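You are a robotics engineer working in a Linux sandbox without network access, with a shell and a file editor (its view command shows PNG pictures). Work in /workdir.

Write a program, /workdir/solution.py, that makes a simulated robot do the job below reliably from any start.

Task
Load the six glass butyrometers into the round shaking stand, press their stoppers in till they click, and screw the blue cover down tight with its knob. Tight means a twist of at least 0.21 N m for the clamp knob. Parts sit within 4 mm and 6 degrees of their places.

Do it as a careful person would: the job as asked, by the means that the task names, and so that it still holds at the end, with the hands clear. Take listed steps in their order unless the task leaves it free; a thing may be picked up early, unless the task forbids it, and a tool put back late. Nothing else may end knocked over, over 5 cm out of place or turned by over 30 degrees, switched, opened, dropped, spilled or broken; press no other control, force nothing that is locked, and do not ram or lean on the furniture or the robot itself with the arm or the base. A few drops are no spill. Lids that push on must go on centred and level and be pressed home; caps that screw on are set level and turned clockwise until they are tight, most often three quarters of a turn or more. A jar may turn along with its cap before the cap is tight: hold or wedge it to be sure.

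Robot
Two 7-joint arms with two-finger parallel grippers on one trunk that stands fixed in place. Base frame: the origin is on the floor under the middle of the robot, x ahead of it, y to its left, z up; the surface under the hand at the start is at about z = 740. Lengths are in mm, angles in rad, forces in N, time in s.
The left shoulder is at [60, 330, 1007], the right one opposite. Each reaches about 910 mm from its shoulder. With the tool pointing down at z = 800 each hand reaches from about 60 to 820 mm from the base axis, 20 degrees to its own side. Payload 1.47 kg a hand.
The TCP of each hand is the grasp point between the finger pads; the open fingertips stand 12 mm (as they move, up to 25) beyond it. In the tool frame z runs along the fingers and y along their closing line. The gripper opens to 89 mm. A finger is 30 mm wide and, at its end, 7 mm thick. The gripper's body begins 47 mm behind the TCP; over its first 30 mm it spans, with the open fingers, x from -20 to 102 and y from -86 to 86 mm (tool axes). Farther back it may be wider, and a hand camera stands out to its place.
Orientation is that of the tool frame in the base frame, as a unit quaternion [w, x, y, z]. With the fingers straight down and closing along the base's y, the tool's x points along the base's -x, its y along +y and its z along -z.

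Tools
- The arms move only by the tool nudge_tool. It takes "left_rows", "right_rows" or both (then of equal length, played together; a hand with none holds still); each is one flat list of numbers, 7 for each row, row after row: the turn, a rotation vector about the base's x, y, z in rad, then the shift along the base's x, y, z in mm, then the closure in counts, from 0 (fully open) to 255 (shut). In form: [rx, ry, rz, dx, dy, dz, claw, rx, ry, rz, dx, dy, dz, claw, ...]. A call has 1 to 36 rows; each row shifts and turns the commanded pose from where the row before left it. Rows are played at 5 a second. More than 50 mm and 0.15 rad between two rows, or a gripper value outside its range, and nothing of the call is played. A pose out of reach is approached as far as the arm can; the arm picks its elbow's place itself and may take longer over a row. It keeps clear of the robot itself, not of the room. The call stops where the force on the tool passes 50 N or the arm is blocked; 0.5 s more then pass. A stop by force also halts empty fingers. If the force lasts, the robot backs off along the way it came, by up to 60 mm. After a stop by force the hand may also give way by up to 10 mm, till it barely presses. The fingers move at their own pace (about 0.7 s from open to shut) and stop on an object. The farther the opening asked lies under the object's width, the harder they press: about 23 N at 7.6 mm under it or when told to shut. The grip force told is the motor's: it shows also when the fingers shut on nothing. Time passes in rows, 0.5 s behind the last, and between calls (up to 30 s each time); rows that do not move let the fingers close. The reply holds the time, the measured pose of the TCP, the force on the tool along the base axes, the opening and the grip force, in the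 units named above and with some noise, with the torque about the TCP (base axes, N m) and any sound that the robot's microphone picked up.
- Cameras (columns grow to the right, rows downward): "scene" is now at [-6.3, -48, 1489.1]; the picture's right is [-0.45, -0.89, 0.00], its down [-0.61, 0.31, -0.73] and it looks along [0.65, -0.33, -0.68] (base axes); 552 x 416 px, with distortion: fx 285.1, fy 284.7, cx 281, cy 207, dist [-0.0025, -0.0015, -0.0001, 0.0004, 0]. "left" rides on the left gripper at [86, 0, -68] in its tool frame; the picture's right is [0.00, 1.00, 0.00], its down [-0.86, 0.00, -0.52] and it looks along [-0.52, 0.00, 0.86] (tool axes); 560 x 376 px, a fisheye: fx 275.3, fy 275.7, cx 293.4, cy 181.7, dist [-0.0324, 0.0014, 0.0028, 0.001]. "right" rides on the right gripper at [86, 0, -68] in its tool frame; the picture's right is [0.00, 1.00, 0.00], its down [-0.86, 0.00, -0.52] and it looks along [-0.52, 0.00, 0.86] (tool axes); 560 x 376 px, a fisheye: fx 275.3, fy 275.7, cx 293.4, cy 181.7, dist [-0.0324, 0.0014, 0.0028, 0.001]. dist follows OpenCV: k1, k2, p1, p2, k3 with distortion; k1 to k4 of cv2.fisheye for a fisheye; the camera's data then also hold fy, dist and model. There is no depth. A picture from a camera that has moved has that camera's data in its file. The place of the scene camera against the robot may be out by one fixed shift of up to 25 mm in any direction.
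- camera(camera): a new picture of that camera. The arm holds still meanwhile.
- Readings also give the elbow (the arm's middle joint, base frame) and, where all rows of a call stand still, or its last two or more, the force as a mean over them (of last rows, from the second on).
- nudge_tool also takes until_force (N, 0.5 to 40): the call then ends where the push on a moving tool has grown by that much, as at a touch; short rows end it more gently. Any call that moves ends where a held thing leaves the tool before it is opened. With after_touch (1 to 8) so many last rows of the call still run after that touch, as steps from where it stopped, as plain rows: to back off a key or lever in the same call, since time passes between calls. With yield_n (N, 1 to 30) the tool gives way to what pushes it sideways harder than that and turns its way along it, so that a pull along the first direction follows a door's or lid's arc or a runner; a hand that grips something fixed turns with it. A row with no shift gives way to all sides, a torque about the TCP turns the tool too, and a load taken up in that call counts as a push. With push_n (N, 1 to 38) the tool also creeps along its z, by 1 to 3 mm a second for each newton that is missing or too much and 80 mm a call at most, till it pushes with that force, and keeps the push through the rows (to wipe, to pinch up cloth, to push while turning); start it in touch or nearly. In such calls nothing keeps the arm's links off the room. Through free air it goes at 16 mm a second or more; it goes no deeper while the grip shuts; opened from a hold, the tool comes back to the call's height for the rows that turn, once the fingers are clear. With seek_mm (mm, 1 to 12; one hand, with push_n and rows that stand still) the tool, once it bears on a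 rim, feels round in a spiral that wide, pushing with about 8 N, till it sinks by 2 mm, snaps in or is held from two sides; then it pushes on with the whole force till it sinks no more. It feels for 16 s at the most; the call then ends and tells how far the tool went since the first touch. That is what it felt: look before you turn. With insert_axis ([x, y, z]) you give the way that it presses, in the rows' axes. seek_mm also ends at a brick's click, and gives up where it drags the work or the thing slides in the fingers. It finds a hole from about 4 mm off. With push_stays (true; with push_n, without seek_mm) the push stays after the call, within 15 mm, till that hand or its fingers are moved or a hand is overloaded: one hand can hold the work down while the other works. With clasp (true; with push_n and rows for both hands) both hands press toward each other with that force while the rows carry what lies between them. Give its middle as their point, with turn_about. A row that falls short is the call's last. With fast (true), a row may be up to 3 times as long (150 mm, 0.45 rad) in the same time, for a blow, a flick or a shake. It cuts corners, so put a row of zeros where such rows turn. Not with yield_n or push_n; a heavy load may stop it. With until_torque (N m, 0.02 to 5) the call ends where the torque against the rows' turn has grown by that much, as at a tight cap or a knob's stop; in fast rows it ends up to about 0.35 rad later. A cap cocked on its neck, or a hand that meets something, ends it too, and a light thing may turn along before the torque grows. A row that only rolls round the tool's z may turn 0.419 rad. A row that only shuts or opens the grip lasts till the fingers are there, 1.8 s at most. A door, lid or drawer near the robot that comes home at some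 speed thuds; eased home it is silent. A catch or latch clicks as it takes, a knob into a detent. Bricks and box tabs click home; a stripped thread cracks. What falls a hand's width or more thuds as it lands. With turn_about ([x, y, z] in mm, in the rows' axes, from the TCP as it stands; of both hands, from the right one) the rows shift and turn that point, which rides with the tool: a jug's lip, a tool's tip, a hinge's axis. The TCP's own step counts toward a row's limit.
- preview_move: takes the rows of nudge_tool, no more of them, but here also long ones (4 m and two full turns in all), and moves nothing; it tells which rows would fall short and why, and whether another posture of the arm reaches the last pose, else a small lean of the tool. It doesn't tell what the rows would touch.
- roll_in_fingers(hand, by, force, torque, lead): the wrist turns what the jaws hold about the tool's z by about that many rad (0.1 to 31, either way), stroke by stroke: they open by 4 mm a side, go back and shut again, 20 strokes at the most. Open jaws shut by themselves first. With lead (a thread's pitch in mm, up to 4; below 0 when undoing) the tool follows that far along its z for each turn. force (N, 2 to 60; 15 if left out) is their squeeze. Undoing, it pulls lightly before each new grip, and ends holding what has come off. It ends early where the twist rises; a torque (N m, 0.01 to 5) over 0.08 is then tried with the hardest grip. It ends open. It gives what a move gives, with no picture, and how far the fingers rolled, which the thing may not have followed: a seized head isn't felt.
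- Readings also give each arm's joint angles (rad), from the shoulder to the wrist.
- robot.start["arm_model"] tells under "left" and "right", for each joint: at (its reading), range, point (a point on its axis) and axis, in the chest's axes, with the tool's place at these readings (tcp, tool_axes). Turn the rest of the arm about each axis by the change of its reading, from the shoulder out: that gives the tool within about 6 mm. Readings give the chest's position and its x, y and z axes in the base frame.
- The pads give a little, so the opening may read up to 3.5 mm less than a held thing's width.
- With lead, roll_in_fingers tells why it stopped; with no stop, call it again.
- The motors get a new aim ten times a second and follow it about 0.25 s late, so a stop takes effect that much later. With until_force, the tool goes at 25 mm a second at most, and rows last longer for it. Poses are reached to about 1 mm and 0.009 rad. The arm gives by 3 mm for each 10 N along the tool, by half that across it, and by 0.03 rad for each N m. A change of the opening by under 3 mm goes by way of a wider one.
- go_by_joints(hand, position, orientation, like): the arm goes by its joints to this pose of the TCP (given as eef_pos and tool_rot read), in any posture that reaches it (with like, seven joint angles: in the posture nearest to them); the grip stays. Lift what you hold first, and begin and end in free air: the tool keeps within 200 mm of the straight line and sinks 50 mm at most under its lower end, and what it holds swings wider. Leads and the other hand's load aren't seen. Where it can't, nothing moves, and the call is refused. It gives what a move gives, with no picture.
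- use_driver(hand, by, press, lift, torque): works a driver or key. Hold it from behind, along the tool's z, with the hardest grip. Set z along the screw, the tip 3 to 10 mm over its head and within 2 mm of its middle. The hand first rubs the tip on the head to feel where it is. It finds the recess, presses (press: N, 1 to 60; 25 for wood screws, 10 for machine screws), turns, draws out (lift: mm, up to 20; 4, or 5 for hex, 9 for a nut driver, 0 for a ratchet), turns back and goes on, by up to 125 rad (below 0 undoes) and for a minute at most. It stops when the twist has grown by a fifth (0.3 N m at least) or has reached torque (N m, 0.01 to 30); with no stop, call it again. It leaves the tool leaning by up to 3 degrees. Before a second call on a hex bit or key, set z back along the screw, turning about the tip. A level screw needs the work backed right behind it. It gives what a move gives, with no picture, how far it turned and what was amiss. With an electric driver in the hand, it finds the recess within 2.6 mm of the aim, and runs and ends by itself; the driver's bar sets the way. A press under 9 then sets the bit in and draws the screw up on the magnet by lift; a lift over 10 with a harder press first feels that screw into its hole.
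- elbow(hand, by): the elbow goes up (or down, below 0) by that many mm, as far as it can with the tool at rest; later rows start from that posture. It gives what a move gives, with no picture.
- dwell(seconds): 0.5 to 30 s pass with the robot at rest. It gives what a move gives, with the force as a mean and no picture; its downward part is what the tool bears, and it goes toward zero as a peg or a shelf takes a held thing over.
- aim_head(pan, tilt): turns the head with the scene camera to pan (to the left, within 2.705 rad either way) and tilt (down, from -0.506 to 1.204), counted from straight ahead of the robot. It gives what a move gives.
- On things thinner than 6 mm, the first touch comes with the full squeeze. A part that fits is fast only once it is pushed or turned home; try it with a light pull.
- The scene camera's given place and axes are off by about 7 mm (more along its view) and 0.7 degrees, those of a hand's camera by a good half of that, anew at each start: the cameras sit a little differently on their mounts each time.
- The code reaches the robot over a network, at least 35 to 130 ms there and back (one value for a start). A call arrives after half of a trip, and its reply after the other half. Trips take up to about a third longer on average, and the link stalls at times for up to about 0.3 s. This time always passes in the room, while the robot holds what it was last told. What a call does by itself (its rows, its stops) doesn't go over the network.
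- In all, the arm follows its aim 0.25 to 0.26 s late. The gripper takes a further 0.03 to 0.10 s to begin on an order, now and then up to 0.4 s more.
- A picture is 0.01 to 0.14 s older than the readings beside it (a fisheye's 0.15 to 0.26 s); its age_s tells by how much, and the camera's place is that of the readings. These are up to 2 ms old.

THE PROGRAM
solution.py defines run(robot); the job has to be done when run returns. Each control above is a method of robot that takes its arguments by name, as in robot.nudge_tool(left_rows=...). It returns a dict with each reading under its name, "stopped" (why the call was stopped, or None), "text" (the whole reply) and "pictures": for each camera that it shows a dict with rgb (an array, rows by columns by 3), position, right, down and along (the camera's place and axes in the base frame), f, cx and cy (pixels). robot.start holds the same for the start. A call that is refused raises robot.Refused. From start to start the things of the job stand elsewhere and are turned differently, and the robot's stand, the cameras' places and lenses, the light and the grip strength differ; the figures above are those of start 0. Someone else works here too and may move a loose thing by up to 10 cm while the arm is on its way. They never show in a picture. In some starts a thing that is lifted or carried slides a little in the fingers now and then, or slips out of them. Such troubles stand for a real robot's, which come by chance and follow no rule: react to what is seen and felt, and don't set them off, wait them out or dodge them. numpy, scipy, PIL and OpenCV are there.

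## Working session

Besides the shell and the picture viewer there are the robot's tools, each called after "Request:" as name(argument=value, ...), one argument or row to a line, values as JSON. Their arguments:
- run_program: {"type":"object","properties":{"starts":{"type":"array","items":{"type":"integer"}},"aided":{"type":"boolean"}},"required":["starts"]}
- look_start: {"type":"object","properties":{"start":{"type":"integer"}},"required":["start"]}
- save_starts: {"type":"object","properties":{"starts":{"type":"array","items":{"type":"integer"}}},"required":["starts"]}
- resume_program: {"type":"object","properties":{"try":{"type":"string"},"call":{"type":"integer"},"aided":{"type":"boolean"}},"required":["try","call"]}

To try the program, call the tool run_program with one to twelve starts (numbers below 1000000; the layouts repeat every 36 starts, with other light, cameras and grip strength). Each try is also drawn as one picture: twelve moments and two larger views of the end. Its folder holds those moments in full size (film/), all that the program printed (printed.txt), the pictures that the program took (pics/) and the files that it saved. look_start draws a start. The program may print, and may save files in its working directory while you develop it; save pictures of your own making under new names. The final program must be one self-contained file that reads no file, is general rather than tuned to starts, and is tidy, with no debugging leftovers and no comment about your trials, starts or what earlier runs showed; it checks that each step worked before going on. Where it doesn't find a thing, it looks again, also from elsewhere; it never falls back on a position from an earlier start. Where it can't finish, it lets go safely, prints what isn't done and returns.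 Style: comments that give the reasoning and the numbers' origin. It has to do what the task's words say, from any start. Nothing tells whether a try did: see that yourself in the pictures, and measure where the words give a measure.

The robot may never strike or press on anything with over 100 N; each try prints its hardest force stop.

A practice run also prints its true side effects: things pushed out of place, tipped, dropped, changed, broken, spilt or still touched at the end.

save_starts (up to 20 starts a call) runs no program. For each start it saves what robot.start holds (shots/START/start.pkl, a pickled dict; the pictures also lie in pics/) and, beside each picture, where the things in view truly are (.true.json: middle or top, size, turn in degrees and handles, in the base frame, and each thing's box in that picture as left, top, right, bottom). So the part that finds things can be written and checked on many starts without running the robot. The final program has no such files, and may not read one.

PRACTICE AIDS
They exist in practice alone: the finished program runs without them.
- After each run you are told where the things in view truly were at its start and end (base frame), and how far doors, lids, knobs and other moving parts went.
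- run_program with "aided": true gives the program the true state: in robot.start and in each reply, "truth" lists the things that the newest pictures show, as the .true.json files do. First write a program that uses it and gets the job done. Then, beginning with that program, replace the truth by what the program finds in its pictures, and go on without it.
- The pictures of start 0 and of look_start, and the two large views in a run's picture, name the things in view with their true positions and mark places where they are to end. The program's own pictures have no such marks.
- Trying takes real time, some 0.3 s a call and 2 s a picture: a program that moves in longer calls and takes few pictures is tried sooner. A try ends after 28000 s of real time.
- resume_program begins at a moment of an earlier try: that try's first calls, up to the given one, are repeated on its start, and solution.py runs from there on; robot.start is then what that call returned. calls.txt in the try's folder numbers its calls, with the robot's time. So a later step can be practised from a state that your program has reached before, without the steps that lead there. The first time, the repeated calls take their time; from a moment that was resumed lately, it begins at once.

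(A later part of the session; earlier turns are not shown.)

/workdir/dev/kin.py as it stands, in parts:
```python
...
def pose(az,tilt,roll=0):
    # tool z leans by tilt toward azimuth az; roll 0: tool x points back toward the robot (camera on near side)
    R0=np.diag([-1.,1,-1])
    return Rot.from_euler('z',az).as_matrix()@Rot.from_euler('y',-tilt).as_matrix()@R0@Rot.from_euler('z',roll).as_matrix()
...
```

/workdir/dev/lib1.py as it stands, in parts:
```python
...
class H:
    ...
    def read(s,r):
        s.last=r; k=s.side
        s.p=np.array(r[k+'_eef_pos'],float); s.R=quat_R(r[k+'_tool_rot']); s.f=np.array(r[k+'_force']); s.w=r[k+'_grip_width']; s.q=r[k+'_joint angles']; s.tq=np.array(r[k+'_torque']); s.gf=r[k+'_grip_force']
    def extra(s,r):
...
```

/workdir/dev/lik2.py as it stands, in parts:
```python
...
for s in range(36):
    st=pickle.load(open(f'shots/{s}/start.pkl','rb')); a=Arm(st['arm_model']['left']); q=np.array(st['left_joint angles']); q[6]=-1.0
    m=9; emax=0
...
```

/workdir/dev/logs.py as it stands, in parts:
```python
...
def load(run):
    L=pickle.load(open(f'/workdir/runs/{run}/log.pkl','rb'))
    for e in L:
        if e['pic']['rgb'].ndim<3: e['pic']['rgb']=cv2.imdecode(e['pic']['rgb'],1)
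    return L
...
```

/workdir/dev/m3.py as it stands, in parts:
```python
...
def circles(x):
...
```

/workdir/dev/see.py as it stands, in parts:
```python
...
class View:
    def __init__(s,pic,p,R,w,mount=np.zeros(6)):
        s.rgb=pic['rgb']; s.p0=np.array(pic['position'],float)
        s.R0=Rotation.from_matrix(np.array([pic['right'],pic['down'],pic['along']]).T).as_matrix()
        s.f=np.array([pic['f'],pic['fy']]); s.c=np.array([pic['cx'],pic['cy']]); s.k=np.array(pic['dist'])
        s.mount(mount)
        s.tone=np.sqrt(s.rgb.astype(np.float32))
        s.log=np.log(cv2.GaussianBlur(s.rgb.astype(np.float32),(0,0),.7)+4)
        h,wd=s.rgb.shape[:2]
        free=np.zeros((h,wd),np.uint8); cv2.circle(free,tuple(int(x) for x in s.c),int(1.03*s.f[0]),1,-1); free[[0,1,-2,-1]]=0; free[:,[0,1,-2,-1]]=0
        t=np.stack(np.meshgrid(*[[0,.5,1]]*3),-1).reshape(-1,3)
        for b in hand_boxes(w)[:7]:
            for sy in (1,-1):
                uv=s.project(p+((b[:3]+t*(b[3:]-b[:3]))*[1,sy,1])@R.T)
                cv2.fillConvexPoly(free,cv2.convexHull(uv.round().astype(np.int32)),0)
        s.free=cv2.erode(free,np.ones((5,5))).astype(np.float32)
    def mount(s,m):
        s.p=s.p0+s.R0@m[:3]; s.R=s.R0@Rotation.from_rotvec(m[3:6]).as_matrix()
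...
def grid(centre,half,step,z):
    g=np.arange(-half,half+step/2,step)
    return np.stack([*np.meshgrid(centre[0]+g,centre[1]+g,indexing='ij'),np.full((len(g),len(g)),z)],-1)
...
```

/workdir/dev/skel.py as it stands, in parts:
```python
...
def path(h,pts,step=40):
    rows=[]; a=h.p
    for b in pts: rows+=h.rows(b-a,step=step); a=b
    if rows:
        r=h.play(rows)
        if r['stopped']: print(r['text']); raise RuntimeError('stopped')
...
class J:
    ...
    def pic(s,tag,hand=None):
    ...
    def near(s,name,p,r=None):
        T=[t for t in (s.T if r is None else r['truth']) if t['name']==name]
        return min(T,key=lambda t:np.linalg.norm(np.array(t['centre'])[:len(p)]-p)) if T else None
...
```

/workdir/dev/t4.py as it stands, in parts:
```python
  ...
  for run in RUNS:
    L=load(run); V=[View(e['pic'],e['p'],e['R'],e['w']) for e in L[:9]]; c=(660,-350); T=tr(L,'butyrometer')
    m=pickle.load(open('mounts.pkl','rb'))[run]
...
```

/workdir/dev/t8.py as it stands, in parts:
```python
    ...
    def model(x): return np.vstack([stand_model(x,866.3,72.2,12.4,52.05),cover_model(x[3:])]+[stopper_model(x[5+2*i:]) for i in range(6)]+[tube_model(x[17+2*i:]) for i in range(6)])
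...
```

View /workdir/v/a.png

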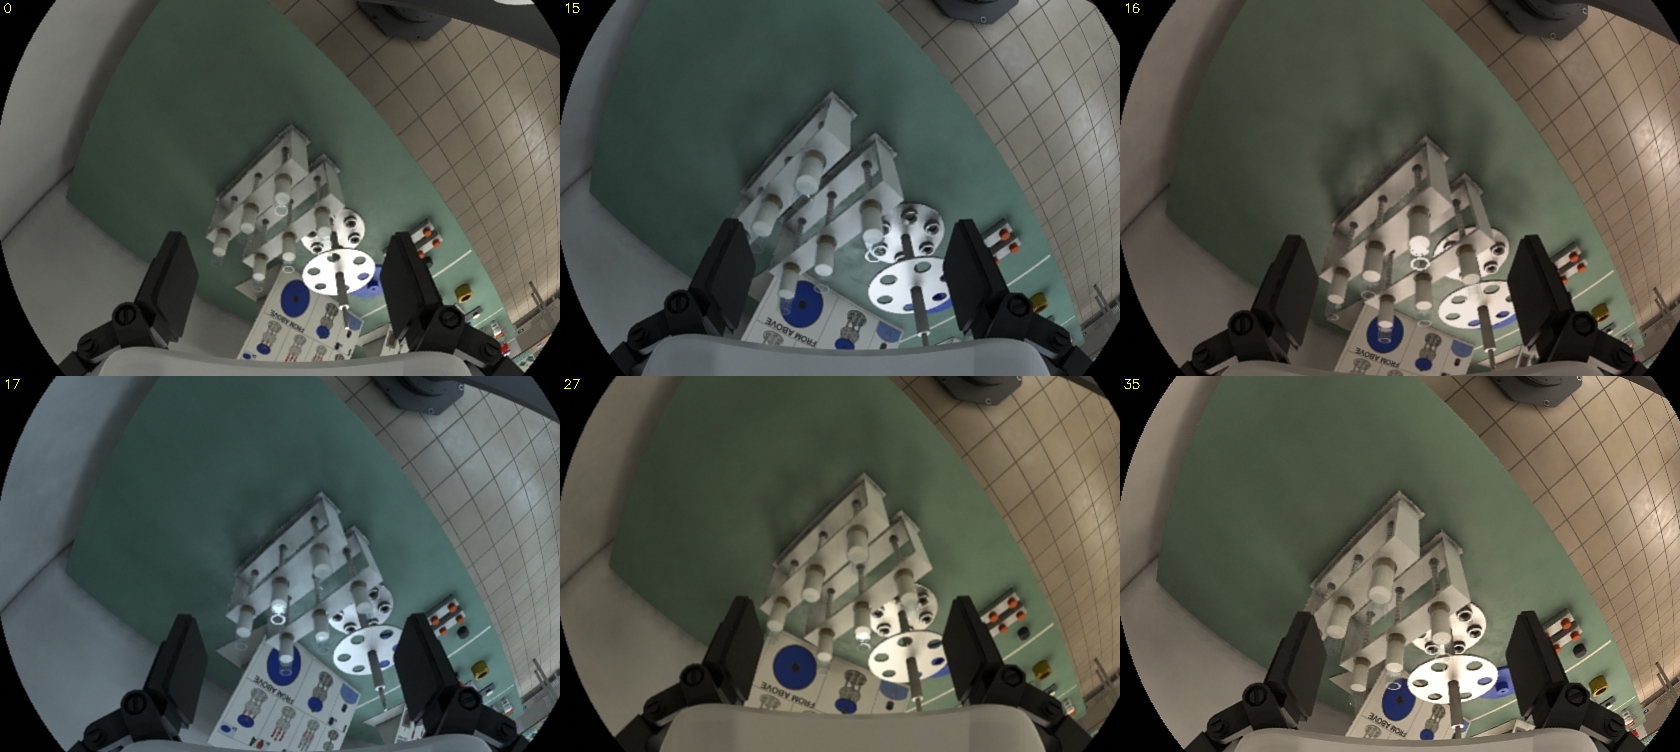

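```bash
cd /workdir/dev; cat > t10.py <<'E'
from t5 import *
np.set_printoptions(precision=2)
def ch(rgb):
    lg=np.log(cv2.GaussianBlur(rgb.astype(np.float32),(0,0),.7)+4); return np.stack([lg[...,0]-lg[...,1],lg[...,2]-lg[...,1],lg[...,1]],-1)
A=[]
for i in range(36):
    s=pickle.load(open(f'../shots/{i}/start.pkl','rb')); pic=s['pictures']['right']; c=ch(pic['rgb'])
    v=View(pic,np.array(s['right_eef_pos']),np.diag([-1.,1,-1]),89); X=grid((430,-750),70,4,740); a,ok=v.at(c,X); tb=np.median(a[ok>0],0)
    X=grid((600,-380),200,4,740); a,ok=v.at(c,X); rk=np.median(a[ok>0],0)
    h=np.median(c[-8:,240:340].reshape(-1,3),0); A.append(np.r_[tb,h,tb-h,tb-rk])
A=np.array(A); print(A.min(0),A.max(0),A.mean(0),A.std(0),sep='\n')
for run in RUNS:
    L=load(run); out=[]; 
    for e in L[:3]:
        c=ch(e['pic']['rgb']); v=View(e['pic'],e['p'],e['R'],e['w']); X=grid((660,-350),380,8,740); a,ok=v.at(c,X); a=a[ok>0]; g=a[:,0]+a[:,1]; tb=np.median(a[g<np.percentile(g,50)],0); out.append(tb)
    H=np.array([np.median(ch(e['pic']['rgb'])[-3:,150:190].reshape(-1,3),0) for e in L])
    print(run,*out,'housing',H.mean(0),H.std(0))
E
python t10.py
```

```text
[-0.32 -0.26  4.24 -0.1  -0.14  4.6  -0.22 -0.12 -0.74 -0.17 -0.08 -0.51]
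[-0.09 -0.03  4.64  0.09  0.04  5.19 -0.18 -0.07 -0.29 -0.1  -0.04 -0.34]
[-0.19 -0.14  4.43  0.01 -0.04  4.91 -0.2  -0.1  -0.48 -0.15 -0.06 -0.41]
[0.05 0.05 0.11 0.04 0.05 0.14 0.01 0.02 0.12 0.02 0.01 0.04]
013_start1 [-0.14 -0.14  4.83] [-0.14 -0.14  4.74] [-0.13 -0.14  4.67] housing [ 0.03 -0.02  5.41] [0.01 0.01 0.17]
013_start2 [-0.13 -0.16  4.54] [-0.13 -0.16  4.52] [-0.13 -0.16  4.55] housing [ 0.04 -0.05  4.99] [0.   0.   0.13]
013_start3 [-0.19 -0.11  4.58] [-0.19 -0.11  4.65] [-0.19 -0.11  4.64] housing [-0.01 -0.    5.17] [0.   0.01 0.14]
016_start7 [-0.18 -0.12  4.71] [-0.18 -0.11  4.71] [-0.17 -0.11  4.79] housing [-0.    0.    5.15] [0.   0.01 0.21]
016_start14 [-0.21 -0.1   4.62] [-0.21 -0.1   4.75] [-0.21 -0.1   4.74] housing [-0.04  0.01  4.97] [0.02 0.02 0.24]
016_start15 [-0.26 -0.07  4.45] [-0.26 -0.06  4.5 ] [-0.25 -0.06  4.45] housing [-0.07  0.05  4.93] [0.01 0.01 0.21]
016_start20 [-0.23 -0.11  4.71] [-0.23 -0.11  4.76] [-0.23 -0.11  4.75] housing [-0.05  0.    5.09] [0.01 0.01 0.19]
```

```bash
cd /workdir; cat > dev/main.py <<'E'
"""Load six butyrometers into the shaking stand, stopper them and clamp the cover on.

The right hand does the work and finds everything with its own camera.  The left
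hand only lends its camera, to see the pockets in the underside of the cover.

All parts are round and stand upright, so each is modelled as a few level circles.
A coarse search by colour or by edges proposes places; fitting the circles to the
edges in the pictures then measures and confirms them.

Every step is checked.  A failed check raises Trouble: the hand puts back what it
holds, looks over the table anew and takes that step again.

Lengths are in mm and in the base frame.  Angles are in rad, but the azimuth and
tilt of the tool are in degrees.
"""
from collections import namedtuple

import cv2
import numpy as np
from scipy.ndimage import distance_transform_edt, map_coordinates, maximum_filter, spline_filter
from scipy.optimize import least_squares
from scipy.spatial.transform import Rotation


class Trouble(Exception):
    """A step did not go as it should."""


# ---------------------------------------------------------------- the parts
# The table's height is given.  The sizes of the parts are as measured in
# calibrated pictures and by touch.

TABLE = 740.0
PLATE = TABLE + 126.3         # upper plate of the stand
POST_TOP = TABLE + 203        # the 16 mm post in its middle ...
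STUD_TOP = TABLE + 250        # ... goes on as an 8 mm stud
HOLE_CIRCLE = 52.0            # radius on which its six holes lie
TUBE_TOP = TABLE + 196        # the same in the rack and in the stand
TUBE_LENGTH = 190.0
STOPPER_HOME = TUBE_TOP + 14  # top of a stopper that has clicked in
STOPPER_LENGTH = 26.0
COVER_HEIGHT = 30.0           # up to the top of its hub
COVER_HOME = TABLE + 235.5    # hub's top with the stoppers in the 5 mm deep pockets
KNOB_HEIGHT = 23.0
KNOB_SET = TABLE + 266        # knob's top where it rests on the start of the thread
KNOB_HOME = COVER_HOME + KNOB_HEIGHT
THREAD_PITCH = 1.25           # M8
TWIST = 0.29                  # N m: the 0.21 asked for, and four times the sensor's noise

EMPTY, LOADED, STOPPERED = range(3)   # what a hole of the stand holds

# An outline has a row for each circle: x, y, radius, height of the half that is
# farther from the camera, height of the nearer half.  An upright cylinder seen
# from above is bounded by the far half of its top and the near half of its foot.
UNSEEN = np.nan


def tube_outline(x, y, top):
    """Top of the milk, top of the tan layer under it, and the rack's hole."""
    return np.array([[x, y, 10.8, top - 26.8, top - 26.8],
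                     [x, y, 10.7, UNSEEN, top - 61],
                     [x, y, 12.95, UNSEEN, top - 72]])


def stopper_outline(x, y, top):
    return np.array([[x, y, 9.8, top - 0.8, top - 13.4]])


def cover_outline(x, y, top):
    return np.array([[x, y, 71.8, top - 21.3, top - 21.6]])


def underside_outline(x, y, bottom):
    return np.array([[x, y, 72.0, bottom, bottom + 7]])


def knob_outline(x, y, top):
    return np.array([[x, y, 15.8, top - 1.8, top - 21.5]])


def hole_places(stand):
    angles = stand[2] + np.arange(6) * np.pi / 3
    return stand[:2] + HOLE_CIRCLE * np.c_[np.cos(angles), np.sin(angles)]


def stand_outline(stand, holes):
    """The stand at (x, y, turn), with what its holes hold."""
    rows = [[stand[0], stand[1], 72.2, PLATE, UNSEEN]]
    for (x, y), held in zip(hole_places(stand), holes):
        rows.append([x, y, 12.4, UNSEEN, PLATE])
        if held == LOADED:
            rows.extend(tube_outline(x, y, TUBE_TOP)[:2])
        elif held == STOPPERED:
            rows.extend(stopper_outline(x, y, STOPPER_HOME))
    return np.array(rows)


# ---------------------------------------------------------------- reach and room

# From the arm model: the shoulder, the length from the TCP back to the flange's
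# pivot, the wrist's sideways step there, and the stretched arm up to the wrist.
SHOULDER = np.array([60.0, -330.0, 1007.0])
HAND_LENGTH, WRIST_STEP, ARM_LENGTH = 246.8, 76.0, 648.8
FINGERTIP = 24.0              # so far beyond the TCP the half shut fingers end
FINGER_HALF_WIDTH = 15.0
FULL_OPENING = 89.0
CRUISE = STUD_TOP + 50        # TCP height at which fingers and a small load clear the stud

# Middle and half side of the square of table that the right arm can work on.
WORK_MIDDLE, WORK_HALF = np.array([660.0, -350.0]), 380


def unit(v):
    return v / (np.linalg.norm(v, axis=-1, keepdims=True) + 1e-9)


def lean(azimuth, tilt):
    """Tool pointing down, its camera towards the azimuth, its fingers swung that way by tilt."""
    return Rotation.from_euler("ZY", [azimuth, -tilt], degrees=True).as_matrix() @ np.diag([1.0, -1, -1])


def hand_boxes(opening):
    """One side of the gripper as boxes in the tool frame (low corner, high corner).

    Five boxes for the finger and its links, three for the body, one for the plug
    at its back and one for the camera.
    """
    h = opening / 2
    return np.array([[-15, h, -18, 15, h + 7, 24], [-9, h + 7, -20, 9, h + 14, 14],
                     [-13, h + 3, -55, 13, h + 19, -13], [-9, h + 19, -45, 9, h + 36, -22],
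                     [-9, h + 36, -70, 9, h + 54, -33], [-20, -1, -62, 20, 58, -48],
                     [-25, -1, -75, 25, 58, -62], [-38, -1, -150, 38, 58, -75],
                     [-58, -1, -115, -20, 25, -72], [20, -1, -110, 104, 25, -47]], float)


def pivot_and_wrist(p, R):
    axis = R[:, 2]
    pivot = p - HAND_LENGTH * axis
    inward = SHOULDER - pivot
    return pivot, pivot + WRIST_STEP * unit(inward - axis * (inward @ axis))


def spare_reach(p, R):
    return ARM_LENGTH - np.linalg.norm(pivot_and_wrist(p, R)[1] - SHOULDER)


def within_reach(p, R):
    """p, drawn level towards the shoulder until the arm reaches it with a little to spare."""
    p = np.array(p, float)
    step = 2 * unit((SHOULDER - p) * [1, 1, 0])
    for _ in range(150):
        if spare_reach(p, R) >= 6:
            break
        p += step
    return p


def rod(xy, radius, foot, top):
    """An upright obstacle as balls: rows of x, y, z, radius."""
    last = top - 0.6 * radius
    return np.array([[*xy[:2], z, radius] for z in [*np.arange(foot, last, radius), last]])


def hoop(xy, radius, z, thickness):
    angles = np.linspace(0, 2 * np.pi, 24, endpoint=False)
    return np.array([[xy[0] + radius * np.cos(a), xy[1] + radius * np.sin(a), z, thickness] for a in angles])


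def hand_gap(p, R, opening, balls):
    local = (balls[:, :3] - p) @ R
    local[:, 1] = np.abs(local[:, 1])
    boxes = hand_boxes(opening)
    outside = np.maximum(np.maximum(boxes[:, :3] - local[:, None], local[:, None] - boxes[:, 3:]), 0)
    return (np.linalg.norm(outside, axis=2).min(1) - balls[:, 3]).min()


def arm_gap(p, R, balls):
    """Room round the wrist and the end of the forearm, which are taken as five balls."""
    pivot, wrist = pivot_and_wrist(p, R)
    back = unit(SHOULDER - wrist)
    arm = np.array([[*(pivot + 60 * R[:, 2]), 48], [*pivot, 62], [*wrist, 75],
                    [*(wrist + 70 * back), 75], [*(wrist + 140 * back), 70]])
    return (np.linalg.norm(balls[:, None, :3] - arm[:, :3], axis=2) - arm[:, 3] - balls[:, 3:]).min()


def grasp_point(xy, tip, R):
    """The TCP that sets the pads astride the upright axis at xy, their lowest corner at height tip."""
    cos, sin = -R[2, 2], R[2, 0]
    # The part of the pads that reaches lowest: 16 mm beyond the TCP, and farther back with more tilt.
    pad = R @ [-min(8.0, np.degrees(np.arcsin(sin)) / 4), 0, 16]
    return np.array([xy[0] - pad[0], xy[1] - pad[1], tip + FINGERTIP * cos + FINGER_HALF_WIDTH * sin])


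# A place that the hand must get to: the fingertips' height there, how far it must
# be able to rise from it, and the obstacles around it.
Spot = namedtuple("Spot", "xy tip rise balls")


def ease(spot, opening, R):
    """Above 0 where the pose is possible; about 1 with 25 mm of reach to spare, 12 mm
    of room at the hand and 30 mm at the arm, whose elbow the robot places itself."""
    p = grasp_point(spot.xy, spot.tip, R)
    margins = np.array([min(spare_reach(p, R), spare_reach(p + [0, 0, spot.rise], R)) / 25,
                        hand_gap(p, R, opening, spot.balls) / 12, arm_gap(p, R, spot.balls) / 30])
    worst = min(margins.min(), 1)
    return worst + 0.1 * np.minimum(margins, 1.6).sum() if worst > 0 else worst - 1


def choose_leans(spots, opening, tilts):
    """An orientation for each spot, all of one tilt, so that a part stays upright between them."""
    azimuths = np.arange(-80, 61, 10)     # what the last joint's range allows
    best, best_score = None, -np.inf
    for tilt in tilts:
        eases = np.array([[ease(spot, opening, lean(a, tilt)) for a in azimuths] for spot in spots])
        # Other things being equal: little tilt, and the camera facing away from the shoulder.
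        scores = eases - 0.0025 * tilt - 0.0008 * np.abs(azimuths + 20)
        score = scores.max(1).min() + 0.1 * scores.max(1).sum()
        if eases.max(1).min() > 0 and score > best_score:
            best, best_score = [lean(azimuths[i], tilt) for i in scores.argmax(1)], score
    if best is None:
        raise Trouble("the hand has no reach or no room for this")
    return best


def detour(start, end, posts, reachable):
    """A way point that takes a hanging tube from start to end, wide of the posts (x, y, radius)."""
    def gap(a, b):
        along = np.clip((posts[:, :2] - a) @ (b - a) / max((b - a) @ (b - a), 1e-9), 0, 1)
        return (np.linalg.norm(a + along[:, None] * (b - a) - posts[:, :2], axis=1) - posts[:, 2]).min()

    def merit(via):
        # 28 mm from the tube's axis is room enough; beyond that the shorter way wins.
        length = np.linalg.norm(via - start) + np.linalg.norm(end - via)
        return min(gap(start, via), gap(via, end), 28) - 0.02 * length

    options = grid((start + end) / 2, 140, 10, 0)[..., :2].reshape(-1, 2)
    for via in sorted(options, key=merit, reverse=True):
        if reachable(via) and min(gap(start, via), gap(via, end)) > 14:
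            return via
    raise Trouble("there is no free way for the tube")


# ---------------------------------------------------------------- seeing

class Camera:
    """What is learnt about a hand camera."""
    PLACE = np.array([86.0, 0, -68])      # in the tool frame, as given

    def __init__(self):
        self.mount = np.zeros(6)          # shift and turn against its given pose, in its own axes
        self.cast = np.zeros(3)           # colour cast, as logarithms


class View:
    """A fisheye picture, and which of its pixels show the room rather than the hand."""

    def __init__(self, picture, camera, p, R, opening):
        self.camera, self.p, self.R, self.opening = camera, p, R, opening
        self.place = np.array(picture["position"], float)
        self.axes = Rotation.from_matrix(np.array([picture[k] for k in ("right", "down", "along")]).T).as_matrix()
        self.focal = np.array([picture["f"], picture["fy"]])
        self.middle = np.array([picture["cx"], picture["cy"]])
        self.distortion = picture["dist"]
        rgb = picture["rgb"].astype(np.float32)
        # Square roots even out the grain; differences of logarithms don't depend on the brightness.
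        self.tone = np.sqrt(rgb)
        self.splines = [spline_filter(self.tone[..., c]) for c in range(3)]
        self.log = np.log(cv2.GaussianBlur(rgb, (0, 0), 0.7) + 4)
        self.mask_hand()

    def mask_hand(self):
        free = np.zeros(self.tone.shape[:2], np.uint8)
        cv2.circle(free, tuple(int(c) for c in self.middle), int(1.03 * self.focal[0]), 1, -1)  # the lens's circle
        free[[0, -1]] = free[:, [0, -1]] = 0
        lattice = np.stack(np.meshgrid(*[[0, 0.5, 1]] * 3), -1).reshape(-1, 3)
        for box in hand_boxes(self.opening)[:7]:
            for side in (1, -1):
                corners = self.project(self.p + (box[:3] + lattice * (box[3:] - box[:3])) * [1, side, 1] @ self.R.T)
                cv2.fillConvexPoly(free, cv2.convexHull(corners.round().astype(np.int32)), 0)
        self.free = cv2.erode(free, np.ones((5, 5))).astype(np.float32)

    @property
    def eye(self):
        return self.place + self.axes @ self.camera.mount[:3]

    def project(self, points):
        local = (points - self.eye) @ self.axes @ Rotation.from_rotvec(self.camera.mount[3:]).as_matrix()
        radius = np.hypot(local[..., 0], local[..., 1]) + 1e-9
        angle = np.arctan2(radius, local[..., 2])
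        # Far outside the picture the polynomial would fold back into it, hence the cap.
        bent = angle * np.polyval([*self.distortion[::-1], 1], np.minimum(angle ** 2, 2.5))
        return local[..., :2] * (bent / radius)[..., None] * self.focal + self.middle

    def sample(self, image, points):
        """The image's values at a 2-D array of points, and whether each point is in sight."""
        pixels = self.project(points).astype(np.float32)
        return cv2.remap(image, pixels, None, cv2.INTER_LINEAR), cv2.remap(self.free, pixels, None, cv2.INTER_NEAREST)

    def colours(self):
        return np.moveaxis(self.log - self.camera.cast.astype(np.float32), 2, 0)


def ramp(value, low, high):
    return np.clip((value - low) / (high - low), 0, 1)


# Colour maps, from 0 to 1.  Each ramp lies about midway between the part's colour
# and its surroundings', in logarithms of the white-balanced channels.
TABLE_TINT = np.array([-0.175, 0, -0.115])    # the green mat against the gripper's white housing


def orange(view):
    r, g, b = view.colours()
    return ramp(r - g, 0.35, 0.55) * ramp(g - b, 0.15, 0.35)


def blue(view):
    r, g, b = view.colours()
    return ramp(b - np.maximum(r, g), 0.12, 0.3)


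def green(view):
    r, g, b = view.colours()
    return ramp(g - (r + b) / 2, 0.06, 0.1) * ramp(g - r, 0.0, 0.05)


def black(view):
    mat = green(view)
    lit = view.log[..., 1][mat * view.free > 0.9]
    return ramp((np.median(lit) if lit.size else 0) - view.log.max(2), 0.1, 0.5) * (1 - mat)


def white(view):
    return ramp(np.ptp(view.colours(), axis=0), 0.3, 0.15) * (1 - green(view))


def tan(view):
    """How much yellower than grey, leaving out the stoppers' orange."""
    r, g, b = view.colours()
    return np.where(r - g > 0.35, 0, np.minimum(r, g) - b)


def colour_cast(views):
    """The mat covers over half of the table, so the greener half of the table is mat."""
    samples = [view.sample(view.log, grid(WORK_MIDDLE, WORK_HALF, 8, TABLE)) for view in views]
    tints = np.vstack([values[seen > 0] for values, seen in samples])
    tints -= tints[:, 1:2].copy()
    return np.median(tints[tints.sum(1) <= np.median(tints.sum(1))], 0) - TABLE_TINT


def grid(middle, half, step, z):
    steps = np.arange(-half, half + step / 2, step)
    x, y = np.meshgrid(middle[0] + steps, middle[1] + steps, indexing="ij")
    return np.stack([x, y, np.full_like(x, z)], -1)


def top_view(views, colour, points):
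    """A colour map on a level plane, averaged over the views: what lies in that plane stays sharp."""
    values, seen = np.moveaxis([view.sample(colour(view), points) for view in views], 1, 0)
    return (values * seen).sum(0) / np.maximum(seen.sum(0), 1)


def peaks(score, least, apart):
    """Indices of the local maxima, best first."""
    cells = np.argwhere((score == maximum_filter(score, apart)) & (score > least))
    return sorted(map(tuple, cells), key=lambda cell: -score[cell])


CELL = 2    # mm; step of the coarse searches, fine enough for the fit to take over


def search_discs(views, middle, half, colour, z, inner, outer):
    """Places at height z that have the colour out to radius inner, and not just beyond radius outer."""
    points = grid(middle, half, CELL, z)
    radius = np.linalg.norm(grid((0, 0), CELL * (outer // CELL + 4), CELL, 0), axis=-1)
    disc, surround = radius <= inner, (radius >= outer) & (radius <= outer + 6)
    score = cv2.filter2D(top_view(views, colour, points), -1, disc / disc.sum() - surround / surround.sum())
    return [points[cell][:2] for cell in peaks(score, 0.3, 2 * (inner // CELL) + 1)]


def search_stoppers(views, middle, half):
    return search_discs(views, middle, half, orange, TABLE + 27, 7, 15)


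def search_cover(views, middle, half, top=TABLE + COVER_HEIGHT):
    return search_discs(views, middle, half, blue, top - 21, 66, 80)


def search_knob(views, middle, half):
    return search_discs(views, middle, half, black, TABLE + 12, 12, 23)


def search_tubes(views, middle, half):
    """The glass hardly shows; a tube is a tan band over the rack with white milk above it."""
    points = grid(middle, half, CELL, TUBE_TOP - 66.5)
    total = count = 0
    for view in views:
        tint, milk = tan(view), white(view)
        level = (view.eye - points) * [1, 1, 0]
        away, facing = np.linalg.norm(level, axis=-1), unit(level)
        across = np.cross(facing, [0, 0, 1])
        band = np.mean([view.sample(tint, points + 11 * (np.cos(a) * facing + np.sin(a) * across))[0]
                        for a in (-0.7, 0, 0.7)], 0)
        above, above_seen = view.sample(tint, points + 11 * facing + [0, 0, 13])
        below, below_seen = view.sample(tint, points + 16 * facing - [0, 0, 6])
        column = np.min([view.sample(milk, points + [0, 0, z])[0] for z in (22, 30, 39)], 0)
        # From straight above the milk hides the band, and from afar it is too thin.
        usable = above_seen * below_seen * (away > 0.25 * (view.eye[2] - PLATE)) * (away < 420)
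        total = total + usable * column * np.clip(band - np.maximum(above, below), -0.1, 0.3)
        count = count + usable
    score = total / np.maximum(count, min(len(views), 2))
    return [points[cell][:2] for cell in peaks(score, 0.04, 11)]


def search_stand(views, middle, half, holes, turn):
    """Likely poses of the stand, within 30 degrees of turn.

    Its steel may look white, grey or green, so only the directions of edges count.
    They are held as complex numbers of twice their angle, which drops their sign.
    """
    turns = turn + np.radians(np.arange(-30, 30, 3))
    outlines = [stand_outline(np.array([0, 0, t]), holes) for t in turns]
    heights = np.fmax(outlines[0][:, 3], outlines[0][:, 4])
    offsets = grid((0, 0), 78, CELL, 0) @ [1, 1j, 0]
    scores = weight = 0
    for z in np.unique(heights):
        points = grid(middle, half, CELL, z)
        total = count = 0
        for view in views:
            tones, seen = view.sample(view.tone, points)
            dx, dy = np.gradient(cv2.GaussianBlur(tones, (0, 0), 0.8), axis=(0, 1))
            edge = ((dx + 1j * dy) ** 2).sum(2)
            total, count = total + seen * edge / (np.abs(edge) + 0.25), count + seen
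        field = total / np.maximum(count, 1)
        matches = []
        for outline in outlines:
            rays = [(offsets - complex(x, y), r) for x, y, r in outline[heights == z, :3]]
            rings = sum(np.exp(-0.5 * ((np.abs(ray) - r) / 1.5) ** 2 + 2j * np.angle(ray)) for ray, r in rays)
            matches.append(cv2.filter2D(field.real, -1, rings.real) + cv2.filter2D(field.imag, -1, rings.imag))
        scores, weight = scores + np.array(matches), weight + np.abs(rings).sum()
    return [np.array([*points[cell][:2], turns[scores[:, cell[0], cell[1]].argmax()]])
            for cell in peaks(scores.max(0) / weight, 0.1, 13)]


def find_edges(view, outline, span):
    """Look for the strongest edge within span pixels of points along the outline.

    Returns which points found one (as circle, direction, column of the height), the
    pixels found, the outline's normals there, and how many points were in sight.
    """
    middles = np.c_[outline[:, :2], np.fmax(outline[:, 3], outline[:, 4])]
    # A point for about every third pixel.
    counts = np.clip(2 * view.focal[0] * outline[:, 2] / np.linalg.norm(middles - view.eye, axis=1), 20, 120).astype(int)
    circle = np.repeat(np.arange(len(outline)), counts)
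    angles = np.concatenate([np.arange(n) * 2 * np.pi / n for n in counts])
    outward = np.c_[np.cos(angles), np.sin(angles)]
    far = ((outline[circle, :2] + outline[circle, 2:3] * outward - view.eye[:2]) * outward).sum(1) > 0
    column = np.where(far, 3, 4)
    shown = np.isfinite(outline[circle, column])
    marks = circle[shown], outward[shown], column[shown]

    points = marked_points(outline, marks)
    pixels = view.project(points)
    onward = np.cross([0, 0, 0.1], np.c_[marks[1], np.zeros(len(points))])
    normals = unit(view.project(points + onward) - pixels)[:, ::-1] * [1, -1]
    steps = np.arange(-span - 0.5, span + 0.51, 0.25)
    probes = (pixels[:, None] + steps[:, None] * normals[:, None]).astype(np.float32)
    seen = cv2.remap(view.free, probes, None, cv2.INTER_NEAREST).min(1) > 0
    tones = np.stack([map_coordinates(s, [probes[..., 1], probes[..., 0]], prefilter=False) for s in view.splines], -1)
    change = np.linalg.norm(tones[:, 4:] - tones[:, :-4], axis=-1)     # over one pixel
    peak = change.argmax(1)
    # The grain makes changes of up to about 0.3.
    good = seen & (peak > 0) & (peak < change.shape[1] - 1) & (change.max(1) > 0.45)
    peak = np.clip(peak, 1, change.shape[1] - 2)
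    before, at, after = (change[np.arange(len(peak)), peak + i] for i in (-1, 0, 1))
    offsets = steps[peak + 2] + 0.25 * (before - after) / (2 * (before - 2 * at + after) - 1e-9)
    return [m[good] for m in marks], (pixels + normals * offsets[:, None])[good], normals[good], seen.sum()


def marked_points(outline, marks):
    circle, outward, column = marks
    return np.c_[outline[circle, :2] + outline[circle, 2:3] * outward, outline[circle, column]]


Fit = namedtuple("Fit", "values support seen")
# Support is the share of an outline that lies on edges.  Chance gives about 0.25,
# a round look-alike about 0.5, and the right thing in free sight over 0.8.
SURE = 0.62       # to tell what a thing is
STILL_THERE = 0.4  # to confirm a known thing that is partly hidden


def fit(views, model, guess, spans=(4, 2.5, 1.5), camera=None):
    """Adjust the values of model(values) until its outline lies on the edges in the views.

    With camera, the last six values are that camera's mount.
    """
    def misses(values):
        if camera:
            camera.mount = values[-6:].copy()
        outline = model(values)
        return np.concatenate([((view.project(marked_points(outline, marks)) - pixels) * normals).sum(1)
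                               for view, (marks, pixels, normals, _) in zip(views, edges)])

    values = np.array(guess, float)
    for span in spans:
        edges = [find_edges(view, model(values), span) for view in views]
        seen = sum(found[3] for found in edges)
        if len(misses(values)) < len(values) + 8:
            return Fit(values, 0.0, seen)
        values = least_squares(misses, values, loss="cauchy", f_scale=span / 5, x_scale="jac", max_nfev=15).x
        remaining = misses(values)
    return Fit(values, (np.abs(remaining) < 0.8).sum() / max(seen, 20), seen)


# A kind of loose part: the height of its top where it waits, how far below that the
# fingertips go, its width between the pads, and the tilts of the tool that hold it well.
Kind = namedtuple("Kind", "name outline search top depth width tilts")
TUBE = Kind("butyrometer", tube_outline, search_tubes, TUBE_TOP, 20, 18, range(5, 31, 5))
STOPPER = Kind("stopper", stopper_outline, search_stoppers, TABLE + 32, 11, 19, range(10, 41, 5))
COVER = Kind("cover", cover_outline, search_cover, TABLE + COVER_HEIGHT, 19, 31, range(10, 61, 5))
KNOB = Kind("knob", knob_outline, search_knob, TABLE + KNOB_HEIGHT, 16, 32, range(0, 61, 5))


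def fit_part(views, kind, guess, top=None):
    return fit(views, lambda xy: kind.outline(*xy, top or kind.top), guess)


def finger_middle(views):
    """Where along the tool's y the fingers meet, which may be 2 mm off the TCP as read.

    The open fingers are dark in every view and mirror each other about that place.
    """
    view = views[0]
    backdrop = np.percentile([v.log[..., 1] for v in views], 80, axis=0).astype(np.float32)
    y, z = np.meshgrid(view.opening / 2 + np.arange(-22, 25, 0.2), np.arange(-10, 30.0))

    def finger(side, middle):
        # Their outlines lie about 10 mm behind the middle of the pads.
        return view.sample(backdrop, view.p + np.stack([np.full_like(y, -10), middle + side * y, z], -1) @ view.R.T)[0]

    dark, bright = np.percentile(finger(1, 0), [20, 80])
    low, high = 0.7 * dark + 0.3 * bright, 0.3 * dark + 0.7 * bright
    return min(np.arange(-3, 3, 0.05),
               key=lambda m: np.abs(ramp(finger(1, m), low, high) - ramp(finger(-1, m), low, high)).mean())


def pocket_turn(view, near):
    """The turn of the six dark pockets in the cover's underside, whose middle is near that point."""
    for xy in search_discs([view], near, 40, blue, near[2], 66, 80)[:1]:
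        found = fit([view], lambda v: underside_outline(*v), [*xy, near[2]], (6, 4, 2.5, 1.5))
        x, y, z = found.values
        radius, angle = np.meshgrid(HOLE_CIRCLE + np.arange(-9, 10), np.radians(np.arange(360)), indexing="ij")
        points = np.stack([x + radius * np.cos(angle), y + radius * np.sin(angle), np.full_like(angle, z)], -1)
        shade = -view.sample(view.log[..., 2], points)[0].mean(0)
        sixfold = (shade * np.exp(6j * angle[0])).mean()
        # A pure sixfold wave would give 0.71 of the spread.
        if found.support > STILL_THERE and abs(sixfold) > 0.4 * shade.std():
            return np.angle(sixfold) / 6
    raise Trouble("the pockets under the cover can't be made out")


# ---------------------------------------------------------------- moving

class Hand:
    """One arm and its gripper, with its latest readings."""

    def __init__(self, robot, side):
        self.robot, self.side = robot, side
        self.camera = Camera()
        self.claw = 0.0
        self.clicked = False      # whether a click was heard since this was last cleared
        self.read(robot.start)

    def read(self, reply):
        w, x, y, z = reply[self.side + "_tool_rot"]
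        self.p = np.array(reply[self.side + "_eef_pos"], float)
        self.R = Rotation.from_quat([x, y, z, w]).as_matrix()
        self.opening = reply[self.side + "_grip_width"]
        self.last_joint = reply[self.side + "_joint angles"][6]
        self.clicked |= "snap" in reply["text"] or "click" in reply["text"]
        return reply

    def rows(self, shift, turn=(0, 0, 0), step=45):
        """Equal rows, within the limits of 50 mm and 0.15 rad each."""
        count = max(1, int(np.ceil(max(np.linalg.norm(shift) / step, np.linalg.norm(turn) / 0.14))))
        return [[*np.divide(turn, count), *np.divide(shift, count), self.claw]] * count

    def play(self, rows, **options):
        """Play rows; returns why they were stopped, or None."""
        for first in range(0, len(rows), 36):
            flat = [float(value) for row in rows[first:first + 36] for value in row]
            stopped = self.read(self.robot.nudge_tool(**{self.side + "_rows": flat}, **options))["stopped"]
            if stopped:
                return stopped
        return None

    def move(self, rows):
        stopped = self.play(rows)
        if stopped:
            raise Trouble(stopped)

    def follow(self, points, step=45):
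        self.move([row for a, b in zip([self.p, *points], points) for row in self.rows(b - a, step=step)])

    def go(self, p, R, step=45):
        """Straight to a pose.  Rows that fall short don't stop a call, so the readings must tell."""
        for attempt in range(4):
            shift, turn = p - self.p, Rotation.from_matrix(R @ self.R.T).as_rotvec()
            far, askew = np.linalg.norm(shift), np.linalg.norm(turn)
            if attempt and far < 4 and askew < (0.009 if attempt < 3 else 0.02):
                return
            if attempt == 3 or (attempt and (far > 25 or askew > 0.05)):
                break
            self.move(self.rows(shift, turn * (askew > 0.008), step))   # the wrist ignores smaller turns
        raise Trouble("the %s hand doesn't get to its place" % self.side)

    def travel(self, p, R, height=CRUISE):
        """Up to height, across and down, keeping within reach, which shrinks with height."""
        def column(foot, orientation):
            levels = np.linspace(foot[2], height, int(abs(height - foot[2]) // 45) + 2)[1:]
            return [within_reach([*foot[:2], z], orientation) for z in levels if height > foot[2] + 3]

        self.follow(column(self.p, self.R))
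        down = column(p, R)[::-1] + [p]
        self.go(down[0], R)
        if len(down) > 1:
            self.follow(down[1:])
            self.go(p, R)

    def settle(self, target, offset=(0, 0, 0), tolerance=0.6):
        """Bring the point at offset in the tool frame onto target, closer than one move does."""
        for _ in range(6):
            error = target - (self.p + self.R @ offset)
            if np.hypot(*error[:2]) < tolerance and abs(error[2]) < 1.2:
                return
            self.move(self.rows(error))

    def rise(self, by, step=25):
        self.move(self.rows([0, 0, by], step=step))

    def sink(self, by, step, force):
        """Go down until the push has grown by force; returns whether it did."""
        return self.play(self.rows([0, 0, -by], step=step), until_force=force) is not None

    def seek(self, width, force):
        """Feel round for a hole under the load and press it in."""
        self.play(self.rows([0, 0, 0]) * 2, push_n=force, seek_mm=width, insert_axis=[0, 0, -1])

    def aim_opening(self, opening):
        self.claw = 255 * (1 - min(opening / FULL_OPENING, 1))

    def set_opening(self, opening):
        self.aim_opening(opening)
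        self.move(self.rows([0, 0, 0]) * 2)

    def look(self):
        # A picture is up to 0.26 s older than the pose that comes with it, so rest first.
        self.read(self.robot.dwell(seconds=0.5))
        picture = self.robot.camera(camera=self.side)["pictures"][self.side]
        return View(picture, self.camera, self.p, self.R, self.opening)

    def look_at(self, target, azimuth, tilt, distance):
        """Look with target 10 degrees above the picture's middle, where the fingers don't hide it."""
        R = lean(azimuth, tilt)
        sight = np.radians(31.2 - 10)     # the camera's axis is 31.2 degrees off the tool's
        p = target - R @ (distance * np.array([-np.sin(sight), 0, np.cos(sight)]) + Camera.PLACE)
        p[2] = max(p[2], CRUISE + 5)
        self.travel(within_reach(p, R), R)
        return self.look()


# ---------------------------------------------------------------- the job

# Rounds of poses (TCP, azimuth) that look straight down on the work area from well
# above the stand.  A later round is only taken if something is still missing.
SURVEYS = [[((470, -470, 1130), -30), ((560, -350, 1130), -30), ((640, -230, 1120), -30)],
           [((640, -110, 1090), 10), ((720, -330, 1090), -20), ((600, -560, 1090), -60)],
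           [((430, -620, 1090), -80), ((450, -380, 1090), 20), ((520, -200, 1090), -70)]]
SURVEY_TILT = 31
# Looks at the stand (azimuth, tilt, distance), varied enough to fix all six errors of the mount.
CALIBRATION = [(-10, 30, 260), (45, 15, 270), (20, 50, 300), (-55, 45, 300), (-100, 15, 270), (-50, 5, 330)]
# Where the cover's hub is shown to the left camera: in free air between the arms.
SHOW_PLACE = np.array([540.0, -70.0, 1190.0])
TUBE_CARRY = PLATE + TUBE_LENGTH + 16     # a tube's top, with its tip clear of rack and plate
PATIENCE = 5                              # failures in a row before giving up

# What the fingers hold: its kind, the middle of its top in the tool frame, and the
# place and tool orientation of its pick-up.
Load = namedtuple("Load", "kind offset origin orientation")


class Job:
    def __init__(self, robot):
        self.robot = robot
        self.hand, self.helper = Hand(robot, "right"), Hand(robot, "left")
        self.calibrated = False
        self.grip_middle = np.zeros(3)    # where the fingers meet, in the tool frame
        self.fixtures = None              # racks and trays as balls
        self.bare = None                  # places with bare table around them
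        self.stand = None                 # x, y, turn
        self.loose = {}                   # kind: places of the parts that still wait
        self.load = None
        self.holes = [EMPTY] * 6
        self.unclicked = set()            # holes whose stopper sits in the neck but hasn't clicked
        self.covered = self.knob_on = self.tight = False

    def run(self):
        failures, surveyed = 0, False
        while not self.tight and failures < PATIENCE:
            try:
                if not surveyed:
                    self.survey()
                    surveyed = True
                self.next_step()()
                failures = 0
            except (Trouble, self.robot.Refused) as trouble:
                print("Trouble:", trouble)
                failures, surveyed = failures + 1, False
                self.free_hand()
        self.withdraw()
        self.report()

    def next_step(self):
        if EMPTY in self.holes:
            return self.load_tube
        if self.unclicked:
            return self.press_stopper
        if LOADED in self.holes:
            return self.fit_stopper
        if not self.covered:
            return self.fit_cover
        return self.tighten_knob if self.knob_on else self.set_knob

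    def wanted(self):
        """How many parts of each kind are still to be put in."""
        return {TUBE: self.holes.count(EMPTY), STOPPER: 6 - self.holes.count(STOPPERED),
                COVER: int(not self.covered), KNOB: int(not self.knob_on)}

    def report(self):
        if self.tight:
            print("Done: six butyrometers loaded and stoppered, the cover on and its knob tight.")
            return
        left = ["%d %s(s) to put in" % (count, kind.name) for kind, count in self.wanted().items() if count]
        left += ["%d stopper(s) to press home" % len(self.unclicked)] * bool(self.unclicked)
        print("Not done:", ", ".join(left + ["the knob to tighten"]) + ".")

    # ------------------------------------------------------------ finding things

    def survey(self):
        """Find the stand and the parts that still wait, looking from more places while any is missing."""
        hand = self.hand
        if not self.calibrated:
            self.take_posts()
        hand.follow([within_reach([*hand.p[:2], max(hand.p[2], CRUISE)], hand.R)])
        hand.aim_opening(FULL_OPENING)
        views, stand = [], None
        for poses in SURVEYS:
            for p, azimuth in poses:
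                hand.travel(np.array(p, float), lean(azimuth, SURVEY_TILT))
                views.append(hand.look())
            hand.camera.cast = colour_cast(views)
            stand = self.find_stand(views)
            if stand is None:
                continue
            self.stand = stand
            if not self.calibrated:
                views = self.calibrate(views)
            self.loose = self.find_parts(views)
            if all(len(self.loose[kind]) == count for kind, count in self.wanted().items()):
                break
        if stand is None:
            raise Trouble("the stand is not to be seen")
        self.map_table(views)

    def take_posts(self):
        """Turn the right camera away from the robot, and point the left one up at SHOW_PLACE.

        The left wrist first unwinds to where the swing needs it; the way points keep
        both hands high and apart.
        """
        helper = self.helper
        helper.move(helper.rows([0, 0, 0], helper.R[:, 2] * (-1 - helper.last_joint)))
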